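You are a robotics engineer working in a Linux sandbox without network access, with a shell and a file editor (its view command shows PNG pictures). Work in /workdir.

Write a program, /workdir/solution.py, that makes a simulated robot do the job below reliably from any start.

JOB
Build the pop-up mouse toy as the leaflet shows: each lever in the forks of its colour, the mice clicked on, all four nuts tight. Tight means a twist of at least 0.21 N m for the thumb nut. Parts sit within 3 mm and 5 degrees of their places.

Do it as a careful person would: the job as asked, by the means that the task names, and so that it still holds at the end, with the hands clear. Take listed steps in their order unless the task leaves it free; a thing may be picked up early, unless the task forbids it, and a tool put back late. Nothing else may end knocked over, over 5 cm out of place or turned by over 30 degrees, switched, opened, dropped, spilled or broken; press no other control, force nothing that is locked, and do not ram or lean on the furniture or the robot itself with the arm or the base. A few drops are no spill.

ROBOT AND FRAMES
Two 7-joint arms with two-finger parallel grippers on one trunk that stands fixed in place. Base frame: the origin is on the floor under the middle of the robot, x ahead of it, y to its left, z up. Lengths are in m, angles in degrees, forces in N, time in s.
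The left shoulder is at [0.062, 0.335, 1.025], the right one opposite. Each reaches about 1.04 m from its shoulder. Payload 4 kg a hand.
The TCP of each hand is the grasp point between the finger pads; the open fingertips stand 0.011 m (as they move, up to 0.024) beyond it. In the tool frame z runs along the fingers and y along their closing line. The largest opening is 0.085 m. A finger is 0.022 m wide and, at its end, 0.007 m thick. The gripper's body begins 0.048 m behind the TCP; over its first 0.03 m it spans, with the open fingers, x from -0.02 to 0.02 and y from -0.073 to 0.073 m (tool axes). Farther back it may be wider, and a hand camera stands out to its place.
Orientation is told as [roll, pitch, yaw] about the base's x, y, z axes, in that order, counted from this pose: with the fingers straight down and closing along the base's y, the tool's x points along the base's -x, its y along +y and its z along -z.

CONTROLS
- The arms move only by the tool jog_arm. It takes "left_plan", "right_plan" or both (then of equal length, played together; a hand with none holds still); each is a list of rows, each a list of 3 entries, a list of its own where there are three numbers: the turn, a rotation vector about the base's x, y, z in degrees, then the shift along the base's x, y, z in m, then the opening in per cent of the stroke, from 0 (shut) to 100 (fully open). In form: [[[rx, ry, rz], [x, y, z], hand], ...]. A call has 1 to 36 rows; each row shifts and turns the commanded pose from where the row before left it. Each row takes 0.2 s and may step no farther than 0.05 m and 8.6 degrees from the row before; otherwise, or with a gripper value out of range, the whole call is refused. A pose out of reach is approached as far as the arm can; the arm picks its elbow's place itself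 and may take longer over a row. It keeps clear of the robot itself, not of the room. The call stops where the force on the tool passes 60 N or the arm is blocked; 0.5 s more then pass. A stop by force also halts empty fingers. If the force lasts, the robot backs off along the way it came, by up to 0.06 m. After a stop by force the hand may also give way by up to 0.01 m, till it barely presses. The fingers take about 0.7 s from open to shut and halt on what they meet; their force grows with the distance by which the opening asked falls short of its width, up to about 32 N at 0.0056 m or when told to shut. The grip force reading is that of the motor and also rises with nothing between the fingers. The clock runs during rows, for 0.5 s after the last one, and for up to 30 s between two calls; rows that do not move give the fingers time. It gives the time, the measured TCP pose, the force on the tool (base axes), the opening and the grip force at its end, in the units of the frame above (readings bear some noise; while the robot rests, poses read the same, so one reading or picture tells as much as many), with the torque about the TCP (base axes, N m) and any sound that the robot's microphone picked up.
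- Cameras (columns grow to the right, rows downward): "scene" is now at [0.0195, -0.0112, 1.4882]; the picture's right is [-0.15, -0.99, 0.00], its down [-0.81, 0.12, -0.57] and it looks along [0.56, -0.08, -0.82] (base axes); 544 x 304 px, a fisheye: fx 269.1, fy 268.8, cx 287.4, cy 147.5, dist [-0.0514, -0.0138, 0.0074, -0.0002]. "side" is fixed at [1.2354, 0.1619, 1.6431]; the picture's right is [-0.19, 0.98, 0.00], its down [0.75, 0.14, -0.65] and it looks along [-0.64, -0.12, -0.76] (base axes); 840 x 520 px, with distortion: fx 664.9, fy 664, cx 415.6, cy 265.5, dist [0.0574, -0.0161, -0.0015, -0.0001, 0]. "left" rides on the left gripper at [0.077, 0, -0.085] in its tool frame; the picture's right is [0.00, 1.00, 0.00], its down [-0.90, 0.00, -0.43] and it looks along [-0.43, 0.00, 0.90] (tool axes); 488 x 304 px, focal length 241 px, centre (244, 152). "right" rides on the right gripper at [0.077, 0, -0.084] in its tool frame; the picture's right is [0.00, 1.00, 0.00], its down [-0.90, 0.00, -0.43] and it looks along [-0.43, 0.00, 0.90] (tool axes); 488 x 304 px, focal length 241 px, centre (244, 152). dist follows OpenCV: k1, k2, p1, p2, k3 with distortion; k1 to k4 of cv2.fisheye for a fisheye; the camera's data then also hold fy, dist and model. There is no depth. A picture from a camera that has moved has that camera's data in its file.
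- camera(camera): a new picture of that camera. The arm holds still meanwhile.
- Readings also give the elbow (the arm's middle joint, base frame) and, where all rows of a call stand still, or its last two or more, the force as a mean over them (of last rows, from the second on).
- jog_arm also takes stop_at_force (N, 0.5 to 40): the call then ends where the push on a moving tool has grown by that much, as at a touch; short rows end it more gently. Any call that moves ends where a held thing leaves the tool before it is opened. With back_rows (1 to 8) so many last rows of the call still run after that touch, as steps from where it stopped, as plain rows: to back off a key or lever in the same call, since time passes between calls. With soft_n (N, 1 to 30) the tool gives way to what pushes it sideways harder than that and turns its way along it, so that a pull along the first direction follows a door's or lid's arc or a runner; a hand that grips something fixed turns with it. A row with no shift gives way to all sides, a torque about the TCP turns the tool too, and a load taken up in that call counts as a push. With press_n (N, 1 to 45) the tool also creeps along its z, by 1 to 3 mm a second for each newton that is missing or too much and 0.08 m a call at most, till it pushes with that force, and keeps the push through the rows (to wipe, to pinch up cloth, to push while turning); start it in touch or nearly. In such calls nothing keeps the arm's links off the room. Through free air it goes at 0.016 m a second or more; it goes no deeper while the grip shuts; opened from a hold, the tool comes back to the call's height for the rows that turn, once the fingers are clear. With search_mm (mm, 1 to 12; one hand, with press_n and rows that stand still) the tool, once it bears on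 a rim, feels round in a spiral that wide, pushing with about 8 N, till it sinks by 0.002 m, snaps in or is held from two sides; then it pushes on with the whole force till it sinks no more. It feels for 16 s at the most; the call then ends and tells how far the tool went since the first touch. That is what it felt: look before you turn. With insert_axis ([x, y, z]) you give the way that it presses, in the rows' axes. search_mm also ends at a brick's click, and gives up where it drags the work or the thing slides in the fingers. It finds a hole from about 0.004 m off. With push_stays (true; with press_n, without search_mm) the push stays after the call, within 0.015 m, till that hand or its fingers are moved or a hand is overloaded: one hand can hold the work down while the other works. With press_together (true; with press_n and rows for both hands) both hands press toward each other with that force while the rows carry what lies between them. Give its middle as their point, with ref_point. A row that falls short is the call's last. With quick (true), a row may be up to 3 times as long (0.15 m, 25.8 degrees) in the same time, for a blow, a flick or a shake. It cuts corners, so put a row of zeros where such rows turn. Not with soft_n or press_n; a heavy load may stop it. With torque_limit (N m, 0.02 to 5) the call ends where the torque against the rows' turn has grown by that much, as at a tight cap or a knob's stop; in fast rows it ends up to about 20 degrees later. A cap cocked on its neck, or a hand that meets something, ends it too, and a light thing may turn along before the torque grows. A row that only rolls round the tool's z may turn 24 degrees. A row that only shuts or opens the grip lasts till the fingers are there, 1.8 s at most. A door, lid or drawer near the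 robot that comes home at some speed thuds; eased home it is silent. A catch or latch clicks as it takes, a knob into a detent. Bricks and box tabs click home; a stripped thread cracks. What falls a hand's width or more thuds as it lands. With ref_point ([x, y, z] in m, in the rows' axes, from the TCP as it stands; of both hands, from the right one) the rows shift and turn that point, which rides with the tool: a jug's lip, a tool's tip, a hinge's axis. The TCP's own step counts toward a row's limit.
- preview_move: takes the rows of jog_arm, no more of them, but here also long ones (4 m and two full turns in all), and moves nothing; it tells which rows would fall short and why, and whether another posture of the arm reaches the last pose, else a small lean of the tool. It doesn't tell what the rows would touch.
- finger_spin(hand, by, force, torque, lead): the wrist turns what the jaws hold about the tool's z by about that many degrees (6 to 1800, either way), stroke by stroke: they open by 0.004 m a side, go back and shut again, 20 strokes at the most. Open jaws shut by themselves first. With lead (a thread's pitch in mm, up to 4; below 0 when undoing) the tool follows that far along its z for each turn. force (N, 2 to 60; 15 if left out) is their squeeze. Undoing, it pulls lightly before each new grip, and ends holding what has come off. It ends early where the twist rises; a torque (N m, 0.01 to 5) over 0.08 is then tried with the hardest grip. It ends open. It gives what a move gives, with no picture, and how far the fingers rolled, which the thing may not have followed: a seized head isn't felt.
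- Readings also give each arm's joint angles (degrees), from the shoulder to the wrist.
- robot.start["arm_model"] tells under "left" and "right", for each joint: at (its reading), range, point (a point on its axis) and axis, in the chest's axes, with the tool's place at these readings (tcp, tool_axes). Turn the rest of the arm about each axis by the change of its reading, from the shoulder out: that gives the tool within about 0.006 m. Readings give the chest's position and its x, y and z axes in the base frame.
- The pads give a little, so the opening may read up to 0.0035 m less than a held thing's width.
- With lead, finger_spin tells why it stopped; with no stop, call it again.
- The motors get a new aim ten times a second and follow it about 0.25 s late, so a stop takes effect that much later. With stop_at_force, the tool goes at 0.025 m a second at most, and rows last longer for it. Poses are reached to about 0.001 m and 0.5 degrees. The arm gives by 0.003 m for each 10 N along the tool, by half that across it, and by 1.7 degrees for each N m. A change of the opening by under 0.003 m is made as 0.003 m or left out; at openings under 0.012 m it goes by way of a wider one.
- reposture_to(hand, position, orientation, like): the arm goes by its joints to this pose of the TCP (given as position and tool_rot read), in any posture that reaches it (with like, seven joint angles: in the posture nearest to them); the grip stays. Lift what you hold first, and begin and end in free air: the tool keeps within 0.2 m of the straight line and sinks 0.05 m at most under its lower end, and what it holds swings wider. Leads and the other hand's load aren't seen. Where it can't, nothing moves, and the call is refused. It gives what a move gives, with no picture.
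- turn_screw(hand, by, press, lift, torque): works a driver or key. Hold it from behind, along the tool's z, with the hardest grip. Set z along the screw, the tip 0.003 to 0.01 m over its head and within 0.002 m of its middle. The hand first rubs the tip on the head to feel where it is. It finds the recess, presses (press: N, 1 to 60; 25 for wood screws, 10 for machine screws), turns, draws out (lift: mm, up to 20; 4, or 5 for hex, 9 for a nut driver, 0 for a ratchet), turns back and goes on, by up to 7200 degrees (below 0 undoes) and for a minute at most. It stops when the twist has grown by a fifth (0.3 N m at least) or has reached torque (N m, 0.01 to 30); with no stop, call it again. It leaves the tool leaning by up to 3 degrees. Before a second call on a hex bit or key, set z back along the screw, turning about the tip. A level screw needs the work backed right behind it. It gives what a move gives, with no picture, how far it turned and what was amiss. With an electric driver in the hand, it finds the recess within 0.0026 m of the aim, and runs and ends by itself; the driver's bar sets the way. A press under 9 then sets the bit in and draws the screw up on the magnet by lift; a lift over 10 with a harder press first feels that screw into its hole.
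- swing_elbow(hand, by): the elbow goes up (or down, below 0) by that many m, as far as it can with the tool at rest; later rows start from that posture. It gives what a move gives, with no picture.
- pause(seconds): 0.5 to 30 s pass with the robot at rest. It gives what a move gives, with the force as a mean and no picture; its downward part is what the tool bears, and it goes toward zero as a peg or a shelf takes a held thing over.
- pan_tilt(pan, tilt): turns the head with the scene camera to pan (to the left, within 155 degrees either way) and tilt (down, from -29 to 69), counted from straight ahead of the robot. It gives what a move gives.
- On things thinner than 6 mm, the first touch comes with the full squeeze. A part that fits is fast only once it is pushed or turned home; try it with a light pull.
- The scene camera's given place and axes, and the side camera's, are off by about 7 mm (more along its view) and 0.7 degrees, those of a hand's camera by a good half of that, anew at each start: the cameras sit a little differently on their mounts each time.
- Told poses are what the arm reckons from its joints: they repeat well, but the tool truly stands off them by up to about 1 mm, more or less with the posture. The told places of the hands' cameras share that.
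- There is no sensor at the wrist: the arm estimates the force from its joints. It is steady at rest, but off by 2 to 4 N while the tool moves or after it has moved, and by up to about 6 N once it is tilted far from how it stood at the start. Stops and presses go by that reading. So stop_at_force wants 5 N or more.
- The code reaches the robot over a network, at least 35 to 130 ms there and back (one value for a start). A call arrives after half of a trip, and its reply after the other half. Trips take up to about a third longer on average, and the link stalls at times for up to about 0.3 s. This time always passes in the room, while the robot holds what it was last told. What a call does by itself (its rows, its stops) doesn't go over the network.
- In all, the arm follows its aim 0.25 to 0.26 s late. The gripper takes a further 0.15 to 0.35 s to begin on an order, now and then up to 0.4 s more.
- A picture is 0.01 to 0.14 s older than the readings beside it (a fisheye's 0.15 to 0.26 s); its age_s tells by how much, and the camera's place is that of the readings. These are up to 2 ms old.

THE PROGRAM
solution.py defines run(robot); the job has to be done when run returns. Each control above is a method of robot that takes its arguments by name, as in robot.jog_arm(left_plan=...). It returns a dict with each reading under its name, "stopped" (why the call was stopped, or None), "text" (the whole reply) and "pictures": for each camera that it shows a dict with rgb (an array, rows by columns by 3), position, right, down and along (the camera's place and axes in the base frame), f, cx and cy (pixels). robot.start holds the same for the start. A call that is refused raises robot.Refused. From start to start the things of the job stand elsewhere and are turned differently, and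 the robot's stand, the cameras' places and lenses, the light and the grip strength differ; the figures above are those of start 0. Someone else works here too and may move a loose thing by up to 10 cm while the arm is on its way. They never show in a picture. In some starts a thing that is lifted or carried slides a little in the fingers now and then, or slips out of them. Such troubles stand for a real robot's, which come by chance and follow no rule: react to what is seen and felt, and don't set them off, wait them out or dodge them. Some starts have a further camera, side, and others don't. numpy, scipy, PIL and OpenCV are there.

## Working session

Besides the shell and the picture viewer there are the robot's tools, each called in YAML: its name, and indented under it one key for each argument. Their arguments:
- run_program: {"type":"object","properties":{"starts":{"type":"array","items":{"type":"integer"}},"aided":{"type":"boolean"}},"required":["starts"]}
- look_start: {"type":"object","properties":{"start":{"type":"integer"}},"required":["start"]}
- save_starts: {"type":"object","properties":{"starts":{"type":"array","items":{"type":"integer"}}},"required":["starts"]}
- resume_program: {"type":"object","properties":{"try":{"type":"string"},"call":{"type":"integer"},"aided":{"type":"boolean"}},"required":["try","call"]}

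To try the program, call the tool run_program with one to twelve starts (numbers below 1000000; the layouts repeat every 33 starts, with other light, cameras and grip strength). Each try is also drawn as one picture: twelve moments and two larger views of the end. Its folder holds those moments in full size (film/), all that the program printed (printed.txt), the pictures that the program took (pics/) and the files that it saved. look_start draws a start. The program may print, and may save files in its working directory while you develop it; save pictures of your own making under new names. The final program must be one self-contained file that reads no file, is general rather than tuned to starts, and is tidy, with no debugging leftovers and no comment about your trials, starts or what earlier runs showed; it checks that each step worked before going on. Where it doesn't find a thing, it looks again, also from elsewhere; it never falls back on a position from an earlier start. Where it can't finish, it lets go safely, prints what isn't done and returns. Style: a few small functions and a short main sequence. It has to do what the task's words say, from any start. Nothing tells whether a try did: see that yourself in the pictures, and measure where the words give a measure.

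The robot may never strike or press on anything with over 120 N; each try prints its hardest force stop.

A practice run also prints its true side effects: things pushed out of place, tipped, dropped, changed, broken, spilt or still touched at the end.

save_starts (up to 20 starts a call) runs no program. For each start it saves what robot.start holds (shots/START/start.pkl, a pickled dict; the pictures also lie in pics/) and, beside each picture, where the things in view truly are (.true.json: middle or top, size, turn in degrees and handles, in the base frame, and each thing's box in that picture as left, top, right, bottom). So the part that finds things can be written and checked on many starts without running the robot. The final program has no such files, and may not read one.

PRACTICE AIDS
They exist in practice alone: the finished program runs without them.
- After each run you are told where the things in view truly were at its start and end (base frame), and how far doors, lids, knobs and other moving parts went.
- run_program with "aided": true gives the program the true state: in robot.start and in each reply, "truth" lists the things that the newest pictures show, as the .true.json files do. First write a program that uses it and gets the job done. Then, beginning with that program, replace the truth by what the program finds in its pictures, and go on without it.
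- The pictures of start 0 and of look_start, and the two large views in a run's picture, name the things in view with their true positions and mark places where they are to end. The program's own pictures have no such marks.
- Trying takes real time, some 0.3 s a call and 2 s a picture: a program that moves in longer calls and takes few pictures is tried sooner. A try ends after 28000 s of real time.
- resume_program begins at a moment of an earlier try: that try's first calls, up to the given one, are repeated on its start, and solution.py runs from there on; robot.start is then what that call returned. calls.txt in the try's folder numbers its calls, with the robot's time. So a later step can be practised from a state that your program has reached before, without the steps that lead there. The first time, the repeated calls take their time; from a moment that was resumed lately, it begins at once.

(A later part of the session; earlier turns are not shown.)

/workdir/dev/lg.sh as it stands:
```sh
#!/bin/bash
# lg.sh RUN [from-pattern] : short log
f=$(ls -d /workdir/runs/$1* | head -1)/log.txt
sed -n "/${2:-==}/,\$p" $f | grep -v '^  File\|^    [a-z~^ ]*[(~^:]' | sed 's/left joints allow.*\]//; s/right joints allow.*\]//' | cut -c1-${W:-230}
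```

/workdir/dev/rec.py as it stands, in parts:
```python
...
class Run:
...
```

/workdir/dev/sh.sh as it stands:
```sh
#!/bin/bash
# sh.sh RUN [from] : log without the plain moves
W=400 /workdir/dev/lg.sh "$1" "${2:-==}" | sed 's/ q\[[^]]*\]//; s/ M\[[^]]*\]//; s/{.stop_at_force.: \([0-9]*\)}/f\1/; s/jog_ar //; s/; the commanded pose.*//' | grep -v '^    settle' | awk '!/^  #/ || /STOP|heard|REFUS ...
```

run_program:
  starts: [138,139,140,156]
  aided: true

```text
start 138: the program ran to its end; ended at 1787 s after 727 calls; force stops 0; side effects: none; picture: runs/018_start138/film.png
truly, at the start (base frame, m): toy base middle [0.73, 0.003, 0.795], turned -100.0 degrees; red paddle lever middle [0.754, 0.283, 0.78], turned -90.0 degrees; green paddle lever middle [0.55, 0.305, 0.767], turned 179.0 degrees; blue paddle lever middle [0.715, 0.198, 0.78], turned -64.0 degrees; white paddle lever middle [0.754, 0.347, 0.78], turned -90.0 degrees; wooden spacer middle [0.57, -0.09, 0.778], turned 174.0 degrees; wooden spacer middle [0.69, -0.263, 0.783], turned -90.0 degrees; wooden spacer middle [0.69, -0.327, 0.783], turned -90.0 degrees; wooden spacer middle [0.58, -0.045, 0.778], turned -88.0 degrees; cheese board middle [0.785, -0.295, 0.775], turned -90.0 degrees; mouse head middle [0.736, 0.504, 0.76], turned 35.0 degrees; mouse head middle [0.62, 0.347, 0.768], turned -90.0 degrees; mouse head middle [0.667, 0.416, 0.765], turned -5.0 degrees; mouse head middle [0.55, 0.013, 0.76], turned 117.0 degrees; thumb nut middle [0.542, -0.203, 0.757], turned -24.0 degrees; thumb nut middle [0.613, -0.186, 0.762], turned 113.0 degrees
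truly, at the end (base frame, m): toy base middle [0.647, 0.003, 0.795], turned -100.0 degrees; red paddle lever middle [0.626, 0.077, 0.795], turned -100.0 degrees; green paddle lever middle [0.618, 0.032, 0.795], turned -100.0 degrees; blue paddle lever middle [0.61, -0.014, 0.795], turned -101.0 degrees; white paddle lever middle [0.602, -0.059, 0.795], turned -100.0 degrees; wooden spacer middle [0.647, 0.109, 0.792], turned 178.0 degrees; wooden spacer middle [0.714, 0.096, 0.792], turned -77.0 degrees; wooden spacer middle [0.611, -0.096, 0.792], turned -74.0 degrees; wooden spacer middle [0.679, -0.108, 0.792], turned -2.0 degrees; cheese board middle [0.662, 0.0, 0.824], turned -100.0 degrees; mouse head middle [0.657, -0.069, 0.814], turned -100.0 degrees; mouse head middle [0.681, 0.067, 0.815], turned -101.0 degrees; mouse head middle [0.665, -0.024, 0.814], turned -100.0 degrees; mouse head middle [0.673, 0.022, 0.815], turned -98.0 degrees; thumb nut middle [0.678, -0.108, 0.842], turned -11.0 degrees; thumb nut middle [0.714, 0.097, 0.835], turned -177.0 degrees
Looking over the table again: stopped in row 4 (left hand): the held thing left the tool; the commanded pose is now the measured one.
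Looking over the table again: stopped in row 4 (left hand): the held thing left the tool; the commanded pose is now the measured one.
Looking over the table again: stopped in row 7 (right hand): the held thing left the tool; the commanded pose is now the measured one.
The toy is built.

start 139: the program ran to its end; ended at 1843 s after 718 calls; force stops 0; side effects: none; picture: runs/018_start139/film.png
truly, at the start (base frame, m): toy base middle [0.682, 0.021, 0.795], turned -106.0 degrees; red paddle lever middle [0.704, 0.283, 0.78], turned -90.0 degrees; green paddle lever middle [0.743, 0.452, 0.778], turned -152.0 degrees; blue paddle lever middle [0.704, 0.219, 0.78], turned -90.0 degrees; white paddle lever middle [0.704, 0.347, 0.78], turned -90.0 degrees; wooden spacer middle [0.55, -0.048, 0.778], turned 87.0 degrees; wooden spacer middle [0.64, -0.263, 0.783], turned -90.0 degrees; wooden spacer middle [0.64, -0.327, 0.783], turned -90.0 degrees; wooden spacer middle [0.659, -0.48, 0.778], turned 90.0 degrees; cheese board middle [0.735, -0.295, 0.775], turned -90.0 degrees; mouse head middle [0.59, 0.285, 0.766], turned 49.0 degrees; mouse head middle [0.57, 0.347, 0.768], turned -90.0 degrees; mouse head middle [0.557, 0.502, 0.76], turned 151.0 degrees; mouse head middle [0.48, 0.246, 0.76], turned -161.0 degrees; thumb nut middle [0.535, -0.187, 0.762], turned -54.0 degrees; thumb nut middle [0.615, -0.178, 0.763], turned -66.0 degrees
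truly, at the end (base frame, m): toy base middle [0.635, 0.016, 0.795], turned -107.0 degrees; red paddle lever middle [0.622, 0.091, 0.795], turned -106.0 degrees; green paddle lever middle [0.609, 0.048, 0.795], turned -106.0 degrees; blue paddle lever middle [0.596, 0.003, 0.795], turned -106.0 degrees; white paddle lever middle [0.583, -0.04, 0.795], turned -106.0 degrees; wooden spacer middle [0.647, 0.121, 0.792], turned 112.0 degrees; wooden spacer middle [0.713, 0.102, 0.792], turned -64.0 degrees; wooden spacer middle [0.653, -0.098, 0.792], turned -56.0 degrees; wooden spacer middle [0.588, -0.078, 0.792], turned 65.0 degrees; cheese board middle [0.65, 0.012, 0.824], turned -107.0 degrees; mouse head middle [0.676, 0.075, 0.814], turned -105.0 degrees; mouse head middle [0.663, 0.032, 0.815], turned -107.0 degrees; mouse head middle [0.637, -0.056, 0.815], turned -106.0 degrees; mouse head middle [0.65, -0.013, 0.815], turned -106.0 degrees; thumb nut middle [0.648, 0.121, 0.842], turned -92.0 degrees; thumb nut middle [0.713, 0.102, 0.835], turned -150.0 degrees
Looking over the table again: the mouse is not where it was.
Looking over the table again: no way to move the nut.
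Looking over the table again: no way to move the nut.
Looking over the table again: the fingers met something beside the nut.
The toy is built.

start 140: the program ran to its end; ended at 2864 s after 1266 calls; force stops 0; side effects: none; picture: runs/018_start140/film.png
truly, at the start (base frame, m): toy base middle [0.744, 0.109, 0.795], turned -91.0 degrees; red paddle lever middle [0.754, 0.383, 0.78], turned -90.0 degrees; green paddle lever middle [0.756, 0.595, 0.773], turned 10.0 degrees; blue paddle lever middle [0.754, 0.319, 0.78], turned -90.0 degrees; white paddle lever middle [0.754, 0.447, 0.78], turned -90.0 degrees; wooden spacer middle [0.897, 0.068, 0.778], turned -143.0 degrees; wooden spacer middle [0.69, -0.163, 0.783], turned -90.0 degrees; wooden spacer middle [0.69, -0.227, 0.783], turned -90.0 degrees; wooden spacer middle [0.605, -0.13, 0.783], turned 103.0 degrees; cheese board middle [0.785, -0.195, 0.775], turned -90.0 degrees; mouse head middle [0.575, 0.173, 0.76], turned 132.0 degrees; mouse head middle [0.62, 0.447, 0.768], turned -90.0 degrees; mouse head middle [0.528, 0.449, 0.76], turned 143.0 degrees; mouse head middle [0.676, 0.588, 0.761], turned -124.0 degrees; thumb nut middle [0.603, 0.074, 0.757], turned -13.0 degrees; thumb nut middle [0.569, -0.34, 0.76], turned 116.0 degrees
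truly, at the end (base frame, m): toy base middle [0.617, 0.088, 0.795], turned -93.0 degrees; red paddle lever middle [0.587, 0.158, 0.795], turned -93.0 degrees; green paddle lever middle [0.585, 0.114, 0.795], turned -92.0 degrees; blue paddle lever middle [0.583, 0.068, 0.795], turned -92.0 degrees; white paddle lever middle [0.58, 0.021, 0.795], turned -91.0 degrees; wooden spacer middle [0.672, 0.19, 0.792], turned 168.0 degrees; wooden spacer middle [0.603, 0.193, 0.792], turned -70.0 degrees; wooden spacer middle [0.595, -0.014, 0.792], turned -40.0 degrees; wooden spacer middle [0.663, -0.018, 0.792], turned 111.0 degrees; cheese board middle [0.633, 0.088, 0.824], turned -93.0 degrees; mouse head middle [0.639, 0.066, 0.814], turned -92.0 degrees; mouse head middle [0.643, 0.155, 0.814], turned -93.0 degrees; mouse head middle [0.641, 0.111, 0.814], turned -92.0 degrees; mouse head middle [0.636, 0.02, 0.814], turned -91.0 degrees; thumb nut middle [0.672, 0.19, 0.835], turned -70.0 degrees; thumb nut middle [0.595, -0.015, 0.842], turned -153.0 degrees
Looking over the table again: the front right nut does not go in.
Looking over the table again: the front right nut does not go in.
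Looking over the table again: the front right nut does not go in.
Looking over the table again: the front right nut does not go in.
Looking over the table again: the front right nut does not go in.
Looking over the table again: the nut is not where it was.
Looking over the table again: the front right nut does not go in.
The toy is built.

start 156: the program ran to its end; ended at 1426 s after 535 calls; force stops 0; side effects: none; picture: runs/018_start156/film.png
truly, at the start (base frame, m): toy base middle [0.671, 0.05, 0.795], turned -94.0 degrees; red paddle lever middle [0.704, 0.333, 0.78], turned -90.0 degrees; green paddle lever middle [0.64, 0.533, 0.774], turned -5.0 degrees; blue paddle lever middle [0.615, 0.233, 0.778], turned 111.0 degrees; white paddle lever middle [0.704, 0.397, 0.78], turned -90.0 degrees; wooden spacer middle [0.51, -0.005, 0.778], turned -83.0 degrees; wooden spacer middle [0.634, -0.219, 0.783], turned -89.0 degrees; wooden spacer middle [0.636, -0.283, 0.783], turned -89.0 degrees; wooden spacer middle [0.546, -0.139, 0.783], turned 42.0 degrees; cheese board middle [0.73, -0.249, 0.775], turned -89.0 degrees; mouse head middle [0.567, 0.552, 0.76], turned -123.0 degrees; mouse head middle [0.57, 0.397, 0.768], turned -90.0 degrees; mouse head middle [0.816, 0.3, 0.76], turned 49.0 degrees; mouse head middle [0.49, 0.277, 0.761], turned -127.0 degrees; thumb nut middle [0.51, -0.072, 0.757], turned -144.0 degrees; thumb nut middle [0.493, -0.243, 0.757], turned 59.0 degrees
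truly, at the end (base frame, m): toy base middle [0.651, 0.052, 0.795], turned -95.0 degrees; red paddle lever middle [0.624, 0.123, 0.795], turned -95.0 degrees; green paddle lever middle [0.62, 0.078, 0.795], turned -95.0 degrees; blue paddle lever middle [0.616, 0.032, 0.795], turned -95.0 degrees; white paddle lever middle [0.611, -0.014, 0.795], turned -95.0 degrees; wooden spacer middle [0.711, 0.152, 0.792], turned -177.0 degrees; wooden spacer middle [0.643, 0.158, 0.792], turned -120.0 degrees; wooden spacer middle [0.624, -0.05, 0.792], turned -102.0 degrees; wooden spacer middle [0.691, -0.055, 0.792], turned 134.0 degrees; cheese board middle [0.667, 0.05, 0.824], turned -95.0 degrees; mouse head middle [0.667, -0.019, 0.814], turned -95.0 degrees; mouse head middle [0.671, 0.028, 0.815], turned -95.0 degrees; mouse head middle [0.679, 0.119, 0.815], turned -94.0 degrees; mouse head middle [0.675, 0.073, 0.815], turned -96.0 degrees; thumb nut middle [0.642, 0.157, 0.842], turned -35.0 degrees; thumb nut middle [0.692, -0.056, 0.842], turned 70.0 degrees
The toy is built.
```

```bash
cd /workdir; for s in 138 139 140 156; do echo "# $s"; sed -n '/^MEASURE$/,/^MEASURED/p' runs/018_start$s/log.txt | sed 's/.* r\[\([^]]*\)\].*M\[\([^]]*\)\] g\([0-9.]*\).*/\1 \2 \3/' | awk '{printf "%s/%s ", $3, $6} END {print ""}'; grep -B3 "^MEASURE$" runs/018_start$s/log.txt | head -0; grep "torque asked" runs/018_start$s/log.txt | sed 's/.*M\[\([^]]*\)\].*fingers rolled/\1 rolled/' | cut -c1-60; tail -1 runs/018_start$s/log.txt; done
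```

```text
# 138
/ 174.0/0.22 173.8/0.36 172.6/0.46 171.7/0.52 170.8/0.51 169.7/0.51 168.7/0.45 167.6/0.46 166.9/0.56 165.8/0.63 164.7/0.61 164.7/0.47 164.7/0.29 164.7/-0.12 / 
0.19 -0.14 0.17 rolled: 540.0 | strokes: 6 | stopped: the tw
END t1787 calls 727 pics 148 cpu 710
# 139
/ 53.1/0.12 52.4/0.26 51.4/0.25 50.5/0.26 49.3/0.20 48.4/0.28 47.5/0.23 46.5/0.31 45.3/0.37 44.6/0.22 43.5/0.29 43.5/0.03 43.5/0.03 43.5/-0.09 / 
0.06 0.22 0.02 rolled: 322.0 | strokes: 4 | stopped: the twi
END t1843 calls 718 pics 166 cpu 785
# 140
/ 166.0/0.10 164.9/-0.07 164.6/0.14 163.2/-0.01 162.3/0.22 161.4/0.03 160.2/-0.02 159.4/0.10 158.3/0.18 157.5/0.37 156.4/0.03 156.3/-0.15 156.3/0.00 156.3/-0.05 / 
0.10 0.24 0.00 rolled: 541.0 | strokes: 6 | stopped: the twi
END t2864 calls 1266 pics 226 cpu 867
# 156
/ 58.4/-0.05 57.7/0.05 56.8/0.12 55.9/0.16 54.6/0.25 54.0/0.18 52.9/0.39 51.8/0.24 50.8/0.24 50.0/0.29 48.9/0.26 48.9/0.06 48.9/-0.14 48.9/-0.30 / 
-0.31 0.11 -0.19 rolled: 502.0 | strokes: 5 | stopped: the t
END t1426 calls 535 pics 91 cpu 369
```

```bash
cd /workdir && dev/sh.sh 018_start140 "== front left nut" | grep -v "^survey" | head -120
```

```text
== front left nut (state at call 450, t1153)
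- approach
plan 8.1s nut left w29 pick [539.1 -250.7 778.4 178.8 -11.2 -12.8] lean 11 put [616.6 336.0 782.4 180.0 -10.0 0.0] lean 10 final False
see_part nut [541.4 -251.9 757.6 -0.0 -0.1 17.5] d[-1.4 0.0 -1.0][1.4 0.8 0.4] err[-28.6 89.1 -2.4] yaw172.5 tilt 0.1/24
plan 8.2s nut left w29 pick [538.1 -251.2 777.4 -180.0 -10.1 -12.5] lean 10 put [616.6 336.0 782.4 180.0 -10.0 0.0] lean 10 final False
- grip
- set_down
- let_go
- approach
plan 2.9s nut left w29 pick [620.0 336.0 782.2 180.0 0.0 0.0] lean 0 put [610.1 214.6 854.1 179.9 -0.9 -0.2] lean 1 final True
see_part nut [620.4 336.1 762.6 -0.0 0.0 75.6] d[0.4 0.1 -0.0][-0.0 0.0 45.6] err[-57.6 122.1 -72.4] yaw53.6 tilt 0.0/0
plan 2.5s nut left w29 pick [620.4 336.1 782.2 180.0 -0.0 0.6] lean 0 put [610.1 214.6 854.1 179.9 -0.9 -0.2] lean 1 final True
- grip
- line_up
see_held [609.3 213.9 872.1 -0.8 -0.0 74.6] d[-1.0 0.0 -0.1][0.0 -0.2 -0.2] score 0.66 err[-68.7 -0.1 37.1] yaw52.6 tilt 0.8/0
see_base [628.3 111.3 750.1 0.3 -0.7 -0.4] d[-0.9 0.9 0.7][0.3 0.2 -0.1] err[-0.2 1.1 0.1] yaw-0.4 tilt 0.7/0
see_stud d[0.4 -0.7 -0.0][0.0 0.0 0.0]
- lower
  #471 t1228 l 15 f6 p[611.6 214.4 862.7] r[-0.1 0.4 179.8] F[-0.3 -1.0 -2.3] g28.9 STOP row 13 (left hand) touch 
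over nut [0.3 0.2 7.1]
- quick spin
  #472 t1250 finger l  {'by': 360, 'lead': 1.25} p[614.2 215.6 862.0] r[0.0 -0.4 -0.4] F[-0.8 -1.8 -1.6] g43.5  fingers rolled: 360.0 | strokes: 3
see_base [627.8 111.3 748.6 -0.1 0.2 -1.1] d[-0.9 0.7 -1.5][-0.4 0.8 -0.7] err[-1.1 0.4 -1.4] yaw-0.1 tilt 0.2/0
see_part nut [616.5 215.9 833.9 0.6 0.1 -107.3] d[6.1 1.5 -2.0][-0.3 0.0 -1.9] err[-65.5 1.9 -1.1] yaw-128.3 tilt 0.6/0
misfit front left nut [4.5 0.2 -0.1 0.7 0.3 -106.2] across 4.5 up -0.1 turn 0.8 fast True err[-65.5 1.9 -1.1] yaw-128.3 tilt 0.6/0
inspect front left nut False
== front right nut (state at call 476, t1254)
- approach
plan 3.0s nut right w29 pick [569.7 -347.8 779.3 179.1 23.3 -98.3] lean 23 put [608.1 7.9 854.0 179.9 0.2 -1.1] lean 0 final True
see_part nut [569.1 -344.2 761.9 7.9 -19.8 66.1] d[-1.4 -4.1 0.7][-2.0 1.6 0.9] err[-0.9 -3.2 1.9] yaw-138.9 tilt 21.2/24
plan 1.3s nut right w29 pick [568.9 -351.3 780.2 177.7 21.1 -98.0] lean 21 put [608.1 7.9 854.0 179.9 0.2 -1.1] lean 0 final True
- grip
- line_up
see_held [607.5 8.1 870.8 0.1 -0.3 163.4] d[0.0 0.1 -1.7][-0.0 -0.0 -0.4] score 0.62 err[1.5 0.1 0.8] yaw-135.6 tilt 0.3/4
see_base [630.7 111.9 749.8 0.2 -0.9 -1.4] d[2.8 0.6 1.1][0.2 -1.0 -0.3] err[1.0 0.8 -0.2] yaw-0.4 tilt 0.9/0
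see_stud d[0.7 -0.7 -0.0][0.0 0.0 0.0]
- lower
  #487 t1299 r 15 f6 p[609.8 6.9 865.5] r[-0.3 0.8 179.2] F[-0.3 -0.2 1.5] g28.9 STOP row 11 (right hand) touch 
over nut [0.6 -0.5 9.5]
  #489 t1302 r 15 f6 p[609.9 8.1 869.9] r[-0.2 0.7 179.2] F[0.4 0.5 0.9] g28.9 STOP row 7 (right hand) touch 
over nut [0.7 0.7 13.9]
  #491 t1305 r 15 f6 p[609.9 7.9 870.0] r[-0.2 0.7 178.7] F[-0.1 -0.7 0.5] g28.9 STOP row 7 (right hand) touch 
over nut [0.7 0.5 14.0]
  #493 t1308 r 15 f6 p[608.8 8.7 870.1] r[-0.3 1.1 179.2] F[0.4 -0.3 1.1] g28.9 STOP row 7 (right hand) touch 
over nut [-0.4 1.3 14.1]
  #495 t1312 r 15 f6 p[607.7 6.8 865.3] r[-0.2 0.6 178.7] F[0.6 -0.1 1.9] g28.9 STOP row 10 (right hand) touch 
over nut [-1.5 -0.6 9.3]
  #497 t1315 r 15 f6 p[608.7 6.7 869.9] r[0.0 1.1 179.2] F[0.0 0.2 2.0] g28.9 STOP row 7 (right hand) touch 
over nut [-0.5 -0.7 13.9]
  #499 t1318 r 15 f6 p[609.8 6.9 870.1] r[0.0 1.1 179.2] F[-0.1 -0.1 1.7] g28.9 STOP row 7 (right hand) touch 
over nut [0.6 -0.5 14.1]
  #501 t1322 r 15 f6 p[611.6 7.1 869.9] r[-0.3 0.5 178.7] F[0.3 -0.1 1.4] g28.9 STOP row 8 (right hand) touch 
over nut [2.4 -0.3 13.9]
  #503 t1325 r 15 f6 p[610.3 8.0 870.0] r[-0.4 1.0 179.2] F[0.6 -0.2 0.8] g28.9 STOP row 7 (right hand) touch 
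over nut [1.1 0.6 14.0]
  #505 t1328 r 15 f6 p[610.6 9.3 870.0] r[0.2 0.6 178.7] F[0.8 0.0 1.0] g28.9 STOP row 7 (right hand) touch 
over nut [1.4 1.9 14.0]
  #507 t1331 r 15 f6 p[609.3 9.9 869.9] r[-0.4 0.9 179.2] F[0.5 0.0 1.6] g28.9 STOP row 7 (right hand) touch 
over nut [0.1 2.5 13.9]
  #509 t1334 r 15 f6 p[608.2 8.6 870.0] r[-0.4 0.9 179.2] F[0.0 0.1 1.7] g28.9 STOP row 7 (right hand) touch 
over nut [-1.0 1.2 14.0]
  #511 t1337 r 15 f6 p[607.6 8.9 869.9] r[0.1 1.1 178.7] F[0.4 -0.1 0.6] g28.9 STOP row 7 (right hand) touch 
over nut [-1.6 1.5 13.9]
  #513 t1340 r 15 f6 p[607.5 7.6 870.0] r[-0.4 0.7 179.2] F[0.2 0.8 1.4] g28.9 STOP row 7 (right hand) touch 
over nut [-1.7 0.2 14.0]
  #515 t1344 r 15 f6 p[607.0 5.5 865.3] r[0.0 0.8 178.8] F[1.3 0.1 1.4] g28.9 STOP row 8 (right hand) touch 
over nut [-2.2 -1.9 9.3]
  #517 t1347 r 15 f6 p[608.1 6.4 869.9] r[-0.1 0.8 178.8] F[0.4 -0.1 1.2] g28.9 STOP row 8 (right hand) touch 
over nut [-1.1 -1.0 13.9]
  #519 t1350 r 15 f6 p[609.5 4.8 869.9] r[-0.5 0.6 179.3] F[-0.7 0.0 1.3] g28.9 STOP row 7 (right hand) touch 
over nut [0.3 -2.6 13.9]
  #521 t1353 r 15 f6 p[610.2 6.0 869.9] r[0.0 0.9 178.9] F[1.7 -0.3 1.8] g28.9 STOP row 7 (right hand) touch 
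over nut [1.0 -1.4 13.9]
  #523 t1356 r 15 f6 p[611.0 6.3 869.8] r[-0.1 0.9 178.9] F[1.4 0.8 1.0] g28.9 STOP row 8 (right hand) touch 
over nut [1.8 -1.1 13.8]
  #525 t1360 r 15 f6 p[612.4 6.6 869.9] r[-0.1 0.9 178.9] F[1.7 0.5 0.8] g28.9 STOP row 7 (right hand) touch 
over nut [3.2 -0.8 13.9]
  #527 t1363 r 15 f6 p[612.0 9.5 869.9] r[-0.5 0.8 179.4] F[0.9 0.9 1.4] g28.9 STOP row 7 (right hand) touch 
over nut [2.8 2.1 13.9]
  #529 t1366 r 15 f6 p[610.5 9.7 869.9] r[0.0 0.9 178.9] F[0.3 0.9 1.0] g28.9 STOP row 7 (right hand) touch 
over nut [1.3 2.3 13.9]
  #531 t1369 r 15 f6 p[609.5 10.5 869.8] r[0.0 0.9 178.9] F[0.3 0.4 0.3] g28.9 STOP row 8 (right hand) touch 
over nut [0.3 3.1 13.8]
  #533 t1372 r 15 f6 p[607.5 10.3 869.9] r[-0.5 0.8 178.9] F[0.8 0.3 1.0] g28.9 STOP row 7 (right hand) touch 
over nut [-1.7 2.9 13.9]
  #535 t1376 r 15 f6 p[606.8 9.1 869.9] r[0.0 0.9 178.9] F[-0.3 -0.1 1.3] g28.9 STOP row 8 (right hand) touch 
over nut [-2.4 1.7 13.9]
  #537 t1379 r 15 f6 p[605.5 7.2 869.9] r[0.0 0.9 178.9] F[0.4 0.6 1.0] g28.9 STOP row 7 (right hand) touch 
over nut [-3.7 -0.2 13.9]
  #539 t1382 r 15 f6 p[606.6 5.5 865.4] r[-0.4 0.8 179.4] F[0.8 1.0 1.2] g28.9 STOP row 10 (right hand) touch 
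over nut [-2.6 -1.9 9.4]
  #541 t1386 r 15 f6 p[607.7 4.8 869.9] r[0.0 1.0 178.9] F[0.2 0.4 0.9] g28.9 STOP row 7 (right hand) touch 
over nut [-1.5 -2.6 13.9]
  #543 t1389 r 15 f6 p[609.4 4.4 870.0] r[-0.5 0.8 178.9] F[0.4 0.1 1.8] g28.9 STOP row 7 (right hand) touch 
over nut [0.2 -3.0 14.0]
  #545 t1392 r 15 f6 p[610.4 4.6 870.2] r[0.0 0.9 178.9] F[0.0 0.0 1.6] g28.9 STOP row 7 (right hand) touch 
over nut [1.2 -2.8 14.2]
  #547 t1395 r 15 f6 p[612.5 6.2 870.2] r[0.0 0.9 178.9] F[-0.1 -0.1 1.6] g28.9 STOP row 7 (right hand) touch 
over nut [3.3 -1.2 14.2]
!! lower: Mishap the front right nut does not go in
!! build: Mishap the front right nut does not go in
- clear_hands
- set_down
- let_go
== survey
== make_room (state at call 595, t1469)
== front right nut (state at call 595, t1469)
- approach
plan 1.4s nut right w29 pick [571.0 -348.7 777.5 176.5 22.4 -98.0] lean 23 put [606.9 4.1 855.1 179.9 -1.1 -1.5] lean 1 final True
see_part nut [568.7 -344.8 761.5 -7.8 -17.4 114.2] d[-2.1 -3.6 2.1][-3.7 -0.7 0.2] err[-0.3 -2.8 1.5] yaw-89.8 tilt 19.0/23
plan 3.0s nut right w29 pick [568.7 -351.1 780.1 177.8 18.9 -97.4] lean 19 put [606.9 4.1 855.1 179.9 -1.1 -1.5] lean 1 final True
- grip
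- line_up
see_held [607.4 3.8 872.6 0.6 0.9 -152.1] d[-0.2 -0.3 -1.3][0.0 0.0 -0.4] score 0.60 err[2.4 -0.2 0.6] yaw-90.1 tilt 1.1/3
see_base [629.1 107.3 750.0 0.3 -0.8 -1.7] d[-0.5 -0.0 -0.1][0.4 0.2 -0.2] err[1.4 0.2 0.0] yaw0.3 tilt 0.9/0
see_stud d[0.7 -0.7 -0.0][0.0 0.0 0.0]
- lower
  #607 t1532 r 15 f6 p[607.6 3.3 870.2] r[-0.4 1.0 178.8] F[0.2 0.7 1.2] g28.9 STOP row 7 (right hand) touch 
over nut [0.3 0.2 14.6]
  #609 t1536 r 15 f6 p[608.7 2.7 865.3] r[-0.3 0.9 178.8] F[0.1 0.6 1.7] g28.9 STOP row 10 (right hand) touch 
```

```bash
cd /workdir && for s in 138 139 140 156; do ls -l --time-style=full-iso runs/018_start$s/pics/*.png | awk '{print $7}' | sort | sed -n '5p;$p' | cut -c1-8 | tr '\n' ' '; echo; done; uptime; dev/sh.sh 018_start140 "== front right nut (state at call 595" | grep -v "^survey\|^over\|touch" | tail -n +14 | cut -c1-170 | grep -v "^- \|^plan" | head -70
```

```text
00:00:00 00:00:00 
00:00:00 00:00:00 
00:00:00 00:00:00 
00:00:00 00:00:00 
 12:57:50 up 14:51,  0 users,  load average: 0.00, 0.07, 0.10
== survey
== make_room (state at call 715, t1707)
== front right nut (state at call 715, t1707)
see_part nut [568.5 -344.3 761.7 -8.0 -18.3 113.8] d[-2.5 -3.9 1.9][-4.6 -0.3 -0.4] err[-0.5 -3.3 1.7] yaw-90.2 tilt 19.9/24
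see_held [605.7 1.1 872.4 0.5 1.0 -152.1] d[0.3 -0.2 -1.5][0.0 0.1 -0.4] score 0.61 err[1.7 0.1 1.4] yaw-90.1 tilt 1.1/3
see_base [626.9 104.3 749.7 0.1 -0.8 -1.9] d[-1.0 0.1 -0.3][0.3 0.3 -0.2] err[0.3 0.2 -0.3] yaw0.1 tilt 0.8/0
see_stud d[0.7 -0.8 -0.0][0.0 0.0 0.0]
!! lower: Mishap the front right nut does not go in
!! build: Mishap the front right nut does not go in
== survey
== make_room (state at call 835, t1939)
== front right nut (state at call 835, t1939)
see_part nut [567.8 -344.5 761.7 -8.6 -17.9 115.4] d[-2.2 -3.3 1.4][-0.4 -2.0 0.2] err[-0.2 -2.5 1.7] yaw-88.6 tilt 19.8/23
see_held [604.9 -2.6 871.7 0.7 1.0 -152.2] d[0.7 -0.1 -1.7][-0.0 -0.0 -0.5] score 0.63 err[1.9 -0.6 0.7] yaw-89.2 tilt 1.2/2
see_base [626.1 101.3 749.9 0.1 -0.9 -1.9] d[-1.0 0.3 -0.1][0.3 0.2 -0.2] err[0.5 0.2 -0.1] yaw0.1 tilt 0.9/0
see_stud d[0.7 -0.6 -0.0][0.0 0.0 0.0]
!! lower: Mishap the front right nut does not go in
!! build: Mishap the front right nut does not go in
== survey
== make_room (state at call 955, t2177)
== front right nut (state at call 955, t2177)
see_part nut [567.4 -345.1 761.4 -16.9 7.3 -158.4] d[-2.3 -3.2 0.7][-2.4 -14.7 43.4] err[-0.6 -3.1 1.4] yaw-2.4 tilt 18.4/22
see_held [602.3 -5.5 872.7 0.9 -1.0 -62.3] d[-0.3 -0.1 -1.1][0.0 0.0 -0.4] score 0.62 err[1.3 -0.5 0.7] yaw0.7 tilt 1.3/3
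see_base [624.3 97.8 749.7 0.2 -0.8 -1.9] d[-0.9 0.6 -0.1][0.4 0.2 -0.2] err[0.7 0.7 -0.4] yaw0.1 tilt 0.8/0
see_stud d[0.6 -0.7 -0.0][0.0 0.0 0.0]
!! lower: Mishap the front right nut does not go in
!! build: Mishap the front right nut does not go in
== survey
== make_room (state at call 1075, t2410)
!! see_part: Mishap the nut is not where it was
!! approach: Mishap the nut is not where it was
!! make_room: Mishap the nut is not where it was
== survey
== make_room (state at call 1123, t2518)
== front right nut (state at call 1123, t2518)
see_part nut [567.6 -345.3 761.3 16.2 -7.0 21.7] d[-2.3 -3.3 1.6][-4.3 -0.4 0.5] err[-0.4 -3.3 1.3] yaw177.7 tilt 17.6/22
see_held [599.4 -9.5 872.5 -1.1 0.9 117.7] d[-0.4 -0.2 -0.9][0.0 0.1 -0.4] score 0.63 err[1.4 -0.5 1.5] yaw-179.3 tilt 1.4/3
see_base [622.1 93.5 749.9 0.2 -0.8 -2.2] d[-0.8 0.2 -0.1][0.4 0.3 -0.3] err[0.4 0.4 -0.1] yaw-0.2 tilt 0.9/0
see_stud d[0.7 -0.7 -0.0][0.0 0.0 0.0]
!! lower: Mishap the front right nut does not go in
!! build: Mishap the front right nut does not go in
== survey
== make_room (state at call 1243, t2751)
== front right nut (state at call 1243, t2751)
see_part nut [567.6 -345.0 761.6 17.6 -7.5 21.2] d[-2.0 -2.8 1.6][0.3 -3.5 0.7] err[-0.4 -3.0 1.6] yaw178.2 tilt 19.1/22
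see_held [595.3 -14.3 872.0 -1.1 0.6 117.0] d[0.0 -0.1 -1.5][-0.0 -0.0 -0.4] score 0.62 err[1.3 -0.3 1.0] yaw-179.0 tilt 1.2/2
see_base [619.0 89.1 749.8 0.2 -0.9 -2.6] d[-0.9 -0.0 -0.6][0.2 0.2 -0.2] err[0.3 0.0 -0.2] yaw-0.6 tilt 0.9/0
see_stud d[0.4 -0.6 -0.0][0.0 0.0 0.0]
  #1256 t2844 finger r  {'by': 360, 'lead': 1.25} p[594.2 -15.3 864.0] r[-0.3 1.0 177.8] F[-0.2 0.4 0.5] g43.5  fingers rolled: 360.0 | strokes: 4
see_base [618.6 88.7 749.7 0.1 -0.8 -2.7] d[-0.9 0.2 -0.2][-0.1 0.1 -0.1] err[0.9 0.7 -0.4] yaw0.3 tilt 0.8/0
see_part nut [592.1 -15.0 834.7 -0.2 0.4 161.3] d[-3.4 -0.3 -0.1][-0.6 0.4 43.9] err[-2.9 -0.0 -7.3] yaw-135.7 tilt 0.4/0
misfit front right nut [-2.5 -0.7 -0.0 0.1 -0.4 164.0] across 2.6 up -0.0 turn 0.4 fast True err[-2.9 -0.0 -7.3] yaw-135.7 tilt 0.4/0
inspect front right nut True
END t2864 calls 1266 pics 226 cpu 867
```

```bash
cd /workdir && for s in 138 139 156; do echo "#### $s"; dev/sh.sh 018_start$s | grep -v "^survey" | grep "^==\|!!\|^over\|False$\|heard" | grep -v "^plan" | sed 's/(state at call//; s/  #\([0-9]*\) .*heard/#\1 heard/; s/over [a-z ]*\[/[/' | cut -c1-70 | tr '\n' ' ' | sed 's/==/\n==/g'; done
```

```text
#### 138

== survey 
== make_room  44, t70) 
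== red lever  90, t205) !! line_up: Mishap stopped in row 4 (left hand): the held thing left t !! build: Mishap stopped in row 4 (left hand): the held thing left the 
== survey 
== make_room  142, t283) 
== red lever  142, t283) [0.2 0.2 0.5] 
== green lever  161, t351) [0.2 0.1 0.6] 
== blue lever  188, t405) [-0.1 -0.7 0.6] 
== white lever  205, t436) !! line_up: Mishap stopped in row 4 (left hand): the held thing left t !! build: Mishap stopped in row 4 (left hand): the held thing left the 
== survey 
== make_room  256, t512) 
== white lever  256, t512) [-0.1 -0.1 1.6] 
== mouse on the red lever  273, t570) [-0.2 -0.1 5.4] #292 heard: snap 
== mouse on the green lever  297, t609) [-0.1 0.1 7.3] #322 heard: snap 
== mouse on the blue lever  327, t666) [0.2 0.2 6.6] #368 heard: snap 
== mouse on the white lever  373, t759) [-0.1 0.5 6.9] #434 heard: snap over None [-0.1 0.6 0.5] 
== rear left spacer  440, t877) [0.2 -0.4 56.4] [0.6 0.1 8.4] [0.8 0.4 8.2] [0.5 1.0 7.9] [-0.0 0.6 7.9] [-1.1 0.4 7.8] [-0.6 -0.3 7.8] 
== rear right spacer  469, t929) #476 heard: thud !! line_up: Mishap stopped in row 7 (right hand): the held thing left  !! build: Mishap stopped in row 7 (right hand): the held thing left th 
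== survey 
== make_room  520, t1007) 
== rear right spacer  520, t1007) [-0.1 -0.1 56.0] [0.4 -0.3 -1.3] 
== front left spacer  549, t1101) [0.3 -0.6 72.9] [0.6 0.3 73.7] [1.0 0.9 74.0] [0.1 0.4 73.5] [-0.9 -0.4 55.4] [0.2 -0.3 -1.0] 
== front right spacer  574, t1152) [0.1 -0.5 61.8] [-0.4 -0.1 -1.1] 
== cheese board  591, t1191) [0.2 -0.1 0.1] 
== rear left nut  606, t1219) [-0.2 -0.3 6.5] [-1.8 0.9 2.5] [-1.7 1.6 0.3] 
== rear right nut  653, t1509) [-0.3 -0.1 10.3] [1.1 0.4 10.8] [0.5 0.5 10.8] [0.1 0.3 10.6] [-0.8 0.4 10.0] [-0.7 -0.8 6.2] 
== front left nut  679, t1594) [-0.7 0.1 7.6] inspect front left nut False 
== front right nut  705, t1690) [0.3 -0.3 7.0] #### 139

== survey 
== make_room  44, t70) 
== red lever  68, t146) [-0.2 -0.5 -0.5] 
== green lever  86, t182) [0.0 0.0 1.0] 
== blue lever  103, t214) [0.3 0.3 0.3] 
== white lever  120, t244) [0.0 -0.2 -0.0] 
== mouse on the red lever  137, t278) [0.3 -0.2 6.4] #170 heard: snap 
== mouse on the green lever  175, t359) !! see_part: Mishap the mouse is not where it was !! approach: Mishap the mouse is not where it was !! build: Mishap the mouse is not where it was 
== survey 
== make_room  232, t462) 
== mouse on the green lever  232, t462) [0.3 -0.3 6.2] #253 heard: snap 
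== mouse on the blue lever  258, t538) [0.3 -0.0 6.5] #277 heard: snap 
== mouse on the white lever  282, t578) [0.4 -0.5 5.8] #325 heard: snap 
== rear left spacer  330, t678) [0.7 0.6 55.1] [0.2 0.3 -0.5] 
== rear right spacer  347, t712) [0.3 0.3 56.1] [0.5 0.1 -1.0] 
== front left spacer  364, t746) [0.6 0.2 55.6] [0.3 0.2 0.4] 
== front right spacer  381, t781) [0.5 -0.5 55.1] [-0.1 -0.1 -0.9] 
== cheese board  398, t818) [0.2 0.2 8.6] [0.0 0.2 8.6] [1.2 0.2 8.6] [0.1 0.4 8.3] [-0.4 0.5 8.3] [-0.6 0.3 8.3] [-0.6 0.2 8.3] inspect cheese board False [-0.5 0.8 8.8] [0.3 -0.4 7.9] [1.0 -0.5 7.8] [0.8 0.5 -0.2] 
== rear left nut  448, t892) [0.2 0.4 7.2] [-1.1 -0.5 5.2] [-1.3 1.1 2.7] 
== rear right nut  492, t1156) !! plan: Mishap no way to move the nut !! approach: Mishap no way to move the nut !! build: Mishap no way to move the nut 
== survey 
== make_room  536, t1248) 
== rear right nut  536, t1248) !! plan: Mishap no way to move the nut !! approach: Mishap no way to move the nut !! build: Mishap no way to move the nut 
== survey 
== make_room  580, t1341) 
== rear right nut  580, t1341) over None [1.2 0.3 10.8] !! grip: Mishap the fingers met something beside the nut !! build: Mishap the fingers met something beside the nut 
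== survey 
== make_room  641, t1498) 
== rear right nut  641, t1498) [0.7 -0.6 6.7] 
== front left nut  670, t1640) [0.2 0.5 7.7] inspect front left nut False 
== front right nut  696, t1744) [0.2 0.2 6.9] inspect front right nut False #### 156

== survey 
== make_room  44, t74) 
== red lever  68, t153) [-0.2 -0.6 -0.4] 
== green lever  86, t190) [0.5 -0.2 1.4] 
== blue lever  103, t224) [0.1 0.2 -0.3] 
== white lever  120, t261) [-0.1 -0.1 -0.5] 
== mouse on the red lever  137, t300) [0.2 -0.1 8.0] #199 heard: snap over None [1.6 -0.1 0.4] 
== mouse on the green lever  205, t434) [-0.1 0.2 7.9] #249 heard: snap 
== mouse on the blue lever  254, t545) [-0.1 -0.3 5.0] #271 heard: snap 
== mouse on the white lever  276, t584) [0.1 0.1 7.9] #329 heard: snap over None [-0.2 -0.2 -0.3] 
== rear left spacer  335, t688) [0.1 -0.2 73.9] [0.9 -0.3 55.8] [-0.0 -0.4 0.0] 
== rear right spacer  355, t736) [0.5 -0.3 55.5] [0.4 0.2 -0.1] 
== front left spacer  373, t778) [0.5 -0.4 56.7] [-0.1 0.1 -0.2] 
== front right spacer  390, t813) [0.0 -0.2 55.8] [0.1 -0.4 -0.6] 
== cheese board  407, t848) [-0.3 -0.1 4.7] [0.6 -0.1 0.6] 
== rear left nut  424, t879) [-0.1 0.3 6.7] [0.9 0.1 2.6] [0.7 1.0 1.1] 
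== rear right nut  471, t1155) [-0.2 -0.3 7.0] inspect rear right nut False 
== front left nut  487, t1230) [0.2 0.4 6.3] 
== front right nut  513, t1328) [-0.0 0.4 7.0] inspect front right nut False 
```

```bash
cd /workdir && W=190 dev/sh.sh 018_start139 "== cheese board" | sed -n '1,/== rear left nut/p' | grep -v "^- " ; grep -n "^survey" runs/018_start139/log.txt | tail -3 | sed 's/.*board [^;]*;//' | cut -c1-300;  W=190 dev/sh.sh 018_start139 "== rear right nut (state at call 580" | grep -v "^survey" | head -40
```

```text
== cheese board (state at call 398, t818)
plan 0.0s board right w33 pick [698.7 -317.3 793.0 178.7 -0.1 89.8] lean 1 put [614.9 1.0 843.5 -179.0 0.2 74.0] lean 1 final True
see_part board [734.9 -296.9 770.6 -1.1 0.1 -0.5] d[4.0 -2.5 0.9][-1.2 1.4 -0.3] err[-0.1 -1.8 -0.4] yaw-0.5 tilt 1.1/0
plan 0.0s board right w33 pick [703.2 -319.1 795.3 -179.9 1.1 89.5] lean 1 put [614.9 1.0 843.5 -179.0 0.2 74.0] lean 1 final True
see_held [651.4 14.1 860.3 -0.4 1.0 -17.7] d[0.6 -1.0 -1.0][-0.1 0.0 -2.0] score 0.83 err[0.5 -0.9 -0.7] yaw-0.7 tilt 1.1/1
see_base [635.6 16.8 749.4 -0.2 -0.3 -16.2] d[1.0 -2.1 0.4][-0.3 -1.2 -0.2] err[-0.6 -3.0 -0.6] yaw-0.2 tilt 0.3/0
  #408 t839 r 18 f6 p[614.0 -0.6 853.2] r[0.2 0.0 -104.2] F[0.9 1.2 1.0] g33.6 STOP row 16 (right hand) touch 
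over board [0.2 0.2 8.6]
  #410 t841 r 4 f7 p[613.8 -0.6 853.2] r[0.2 0.0 -104.2] F[0.3 0.9 0.9] g33.6 STOP row 4 (right hand) touch 
over board [0.0 0.2 8.6]
  #412 t843 r 4 f10 p[615.0 -0.6 853.2] r[0.3 -0.3 -104.2] F[0.8 1.3 0.3] g33.6 STOP row 4 (right hand) touch 
over board [1.2 0.2 8.6]
  #414 t846 r 4 f13 p[613.9 -0.4 852.9] r[0.3 -0.4 -104.2] F[1.3 0.9 0.8] g33.6 STOP row 4 (right hand) touch 
over board [0.1 0.4 8.3]
over board [-0.4 0.5 8.3]
over board [-0.6 0.3 8.3]
over board [-0.6 0.2 8.3]
see_base [635.3 16.0 750.1 -0.5 -0.1 -16.1] d[-0.3 -0.8 0.7][-0.3 0.2 0.1] err[-0.7 -2.5 0.1] yaw-0.1 tilt 0.5/0
see_part board [650.6 11.9 827.3 -1.2 0.3 -16.0] d[-0.1 -0.8 7.9][-0.8 0.8 0.1] err[-0.4 -2.1 -0.6] yaw-0.0 tilt 1.2/0
misfit cheese board [0.0 -0.5 7.2 -0.6 0.4 0.1] across 0.5 up 7.2 turn 0.8 fast False err[-0.4 -2.1 -0.6] yaw-0.0 tilt 1.2/0
inspect cheese board False
plan 0.0s board right w33 pick [614.2 -1.1 852.1 -179.7 1.2 74.0] lean 1 put [614.0 -0.9 844.5 179.9 0.5 73.9] lean 1 final True
see_base [635.4 16.3 750.8 -0.2 0.1 -16.2] d[0.1 0.3 0.7][0.3 0.1 -0.1] err[-0.5 -2.5 0.8] yaw-0.2 tilt 0.3/0
see_part board [650.6 11.9 827.6 -1.2 0.4 -16.0] d[0.0 -0.0 0.2][0.0 0.1 -0.0] err[-0.4 -2.1 -0.4] yaw-0.0 tilt 1.3/0
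plan 0.0s board right w33 pick [614.3 -1.1 852.5 -179.6 1.2 74.0] lean 1 put [614.0 -0.9 844.5 179.9 0.5 73.9] lean 1 final True
see_held [650.7 10.4 859.5 -1.6 -0.0 -17.0] d[0.1 -0.7 -0.9][-0.8 0.3 -0.8] score 0.82 err[-0.2 -0.5 -0.5] yaw0.0 tilt 1.6/1
see_base [634.6 14.9 750.2 0.3 -0.0 -17.0] d[-0.8 -1.5 -0.6][0.5 -0.3 -0.8] err[-0.5 -2.3 0.2] yaw-1.0 tilt 0.3/0
  #437 t880 r 20 f6 p[612.2 -2.3 853.6] r[0.0 1.1 -106.0] F[1.3 2.7 0.5] g33.1 STOP row 17 (right hand) touch 
over board [-0.5 0.8 8.8]
  #439 t882 r 4 f7 p[613.0 -3.5 852.7] r[0.4 1.2 -106.4] F[0.1 1.7 1.2] g33.1 STOP row 4 (right hand) touch 
over board [0.3 -0.4 7.9]
  #441 t884 r 4 f10 p[613.7 -3.6 852.6] r[-0.1 1.1 -106.4] F[-0.3 0.0 0.3] g33.1 STOP row 4 (right hand) touch 
over board [1.0 -0.5 7.8]
over board [0.8 0.5 -0.2]
see_base [634.6 12.9 750.5 -0.5 0.1 -17.1] d[0.0 -2.0 0.3][-0.7 0.4 -0.1] err[-0.2 -2.8 0.5] yaw-0.1 tilt 0.5/0
see_part board [649.6 9.5 820.3 -0.9 0.9 -17.1] d[-0.1 -0.4 0.0][-0.9 1.2 -0.1] err[-0.3 -1.5 0.3] yaw-0.1 tilt 1.3/0
misfit cheese board [-0.8 0.6 -0.2 -0.5 0.7 0.0] across 1.0 up -0.2 turn 0.9 fast False err[-0.3 -1.5 0.3] yaw-0.1 tilt 1.3/0
inspect cheese board True
== rear left nut (state at call 448, t892)
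 nut 0.64 [712.3 102.5 834.5 -0.2 -0.3 -149.4]; nut 0.71 [530.0 -186.8 761.5 -0.1 -0.4 -7.8]; nut 0.70 [499.1 -239.7 758.2 2.7 -16.6 -15.5]; nut 0.69 [485.2 -346.1 756.3 -0.1 1.6 13.0]
 nut 0.64 [711.9 102.5 834.6 -0.2 -0.3 -149.3]; nut 0.73 [485.4 -345.8 756.6 -1.5 -5.3 56.9]; nut 0.71 [498.2 -239.5 757.0 10.2 -19.6 -21.6]; nut 0.67 [528.1 -186.3 762.1 -0.5 1.6 33.6]
 nut 0.64 [712.2 102.6 835.2 -0.1 -0.1 -149.3]; nut 0.71 [484.4 -345.8 755.4 -1.6 -0.2 102.7]; nut 0.70 [501.0 -239.5 758.8 5.9 -14.3 -19.4]; nut 0.62 [677.0 -355.5 762.0 -2.4 1.2 -13.0]
== rear right nut (state at call 580, t1341)
- approach
plan 14.3s nut right w29 pick [541.5 -192.3 783.4 177.9 40.3 -27.7] lean 40 put [576.6 -364.7 783.9 180.0 40.0 30.0] lean 40 final False
see_part nut [532.7 -186.4 762.6 -0.0 0.0 81.5] d[4.6 -0.2 0.5][1.7 -0.4 47.9] err[-1.3 0.6 0.6] yaw45.5 tilt 0.0/0
plan 26.0s nut right w29 pick [543.1 -190.9 785.2 180.0 30.0 -23.5] lean 30 put [678.9 -366.9 785.2 180.0 30.0 -75.0] lean 30 final False
- grip
- set_down
- let_go
- approach
plan 2.0s nut right w29 pick [676.0 -356.0 782.2 180.0 0.0 -60.0] lean 0 put [653.0 -96.9 854.3 180.0 -0.0 13.6] lean 0 final True
see_part nut [681.2 -354.7 762.6 0.0 0.0 31.2] d[5.2 1.3 0.0][0.0 0.0 1.2] err[-0.8 1.3 0.6] yaw46.2 tilt 0.0/0
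plan 1.8s nut right w29 pick [681.2 -354.8 782.2 180.0 0.0 -58.8] lean 0 put [653.0 -96.9 854.3 180.0 -0.0 13.6] lean 0 final True
- grip
  #597 t1434 r 8 f7 p[682.4 -354.5 793.0] r[-0.1 -0.2 121.1] F[-1.0 1.2 2.5] g43.7 STOP row 8 (right hand) touch 
over None [1.2 0.3 10.8]
!! grip: Mishap the fingers met something beside the nut
!! build: Mishap the fingers met something beside the nut
- clear_hands
== survey
== make_room (state at call 641, t1498)
== rear right nut (state at call 641, t1498)
- approach
plan 4.8s nut right w29 pick [499.0 -240.0 778.8 -178.2 -5.3 -3.6] lean 6 put [687.3 -291.1 782.4 180.0 10.0 15.0] lean 10 final False
see_part nut [505.6 -240.7 762.0 -9.0 -19.6 26.8] d[4.6 -1.2 3.2][-14.2 -6.3 41.7] err[-176.4 115.3 0.0] yaw41.8 tilt 21.5/0
plan 8.4s nut right w29 pick [499.5 -237.6 780.9 160.1 1.8 68.2] lean 20 put [687.3 -291.1 782.4 180.0 10.0 15.0] lean 10 final False
see_part nut [505.4 -240.6 761.6 -16.9 -8.5 70.4] d[-0.3 0.1 -0.4][-13.6 1.6 41.5] err[-176.6 115.4 -0.4] yaw85.4 tilt 18.8/0
plan 7.4s nut right w29 pick [499.3 -237.9 780.6 161.5 5.5 81.6] lean 19 put [687.3 -291.1 782.4 180.0 10.0 15.0] lean 10 final False
- grip
- set_down
- let_go
- approach
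plan 5.7s nut right w29 pick [684.0 -292.0 782.2 180.0 0.0 15.0] lean 0 put [653.2 -96.8 854.6 180.0 -0.2 13.6] lean 0 final True
see_part nut [683.1 -292.4 762.6 0.0 0.0 1.9] d[-0.9 -0.4 0.0][0.0 0.0 1.9] err[1.1 63.6 0.6] yaw16.9 tilt 0.0/0
plan 5.4s nut right w29 pick [683.1 -292.4 782.2 -180.0 -0.0 16.9] lean 0 put [653.2 -96.8 854.6 180.0 -0.2 13.6] lean 0 final True
- grip
- line_up
see_held [653.8 -97.0 872.8 -0.0 -0.3 -1.6] d[1.1 -0.2 -0.6][0.0 -0.1 -0.1] score 0.65 err[-59.2 -199.0 37.8] yaw58.4 tilt 0.3/0
see_base [634.0 16.5 750.6 -0.1 0.5 -17.2] d[-1.0 -0.6 1.2][0.1 0.7 -0.7] err[-0.6 -0.5 0.6] yaw-0.2 tilt 0.5/0
see_stud d[0.7 -0.1 -0.0][0.0 0.0 0.0]
- lower
```

```bash
cd /workdir/dev && export OMP_NUM_THREADS=1 OPENBLAS_NUM_THREADS=1 && python - <<'E'
from rec import *
r=Run('018_start139'); print([c for c in sorted(r.looks) if c>395])
E
```

```text
[398, 400, 406, 427, 429, 435, 448, 450, 461, 467, 492, 584, 594, 645, 647, 657, 663, 670, 672, 683, 689, 696, 699, 705, 712]
```

```bash
cd /workdir/dev && export OMP_NUM_THREADS=1 OPENBLAS_NUM_THREADS=1 && RAW=1 Z=1.2 python rec.py /tmp/o.png 018_start139 594 657 584 645
```

```text
(no output)
```

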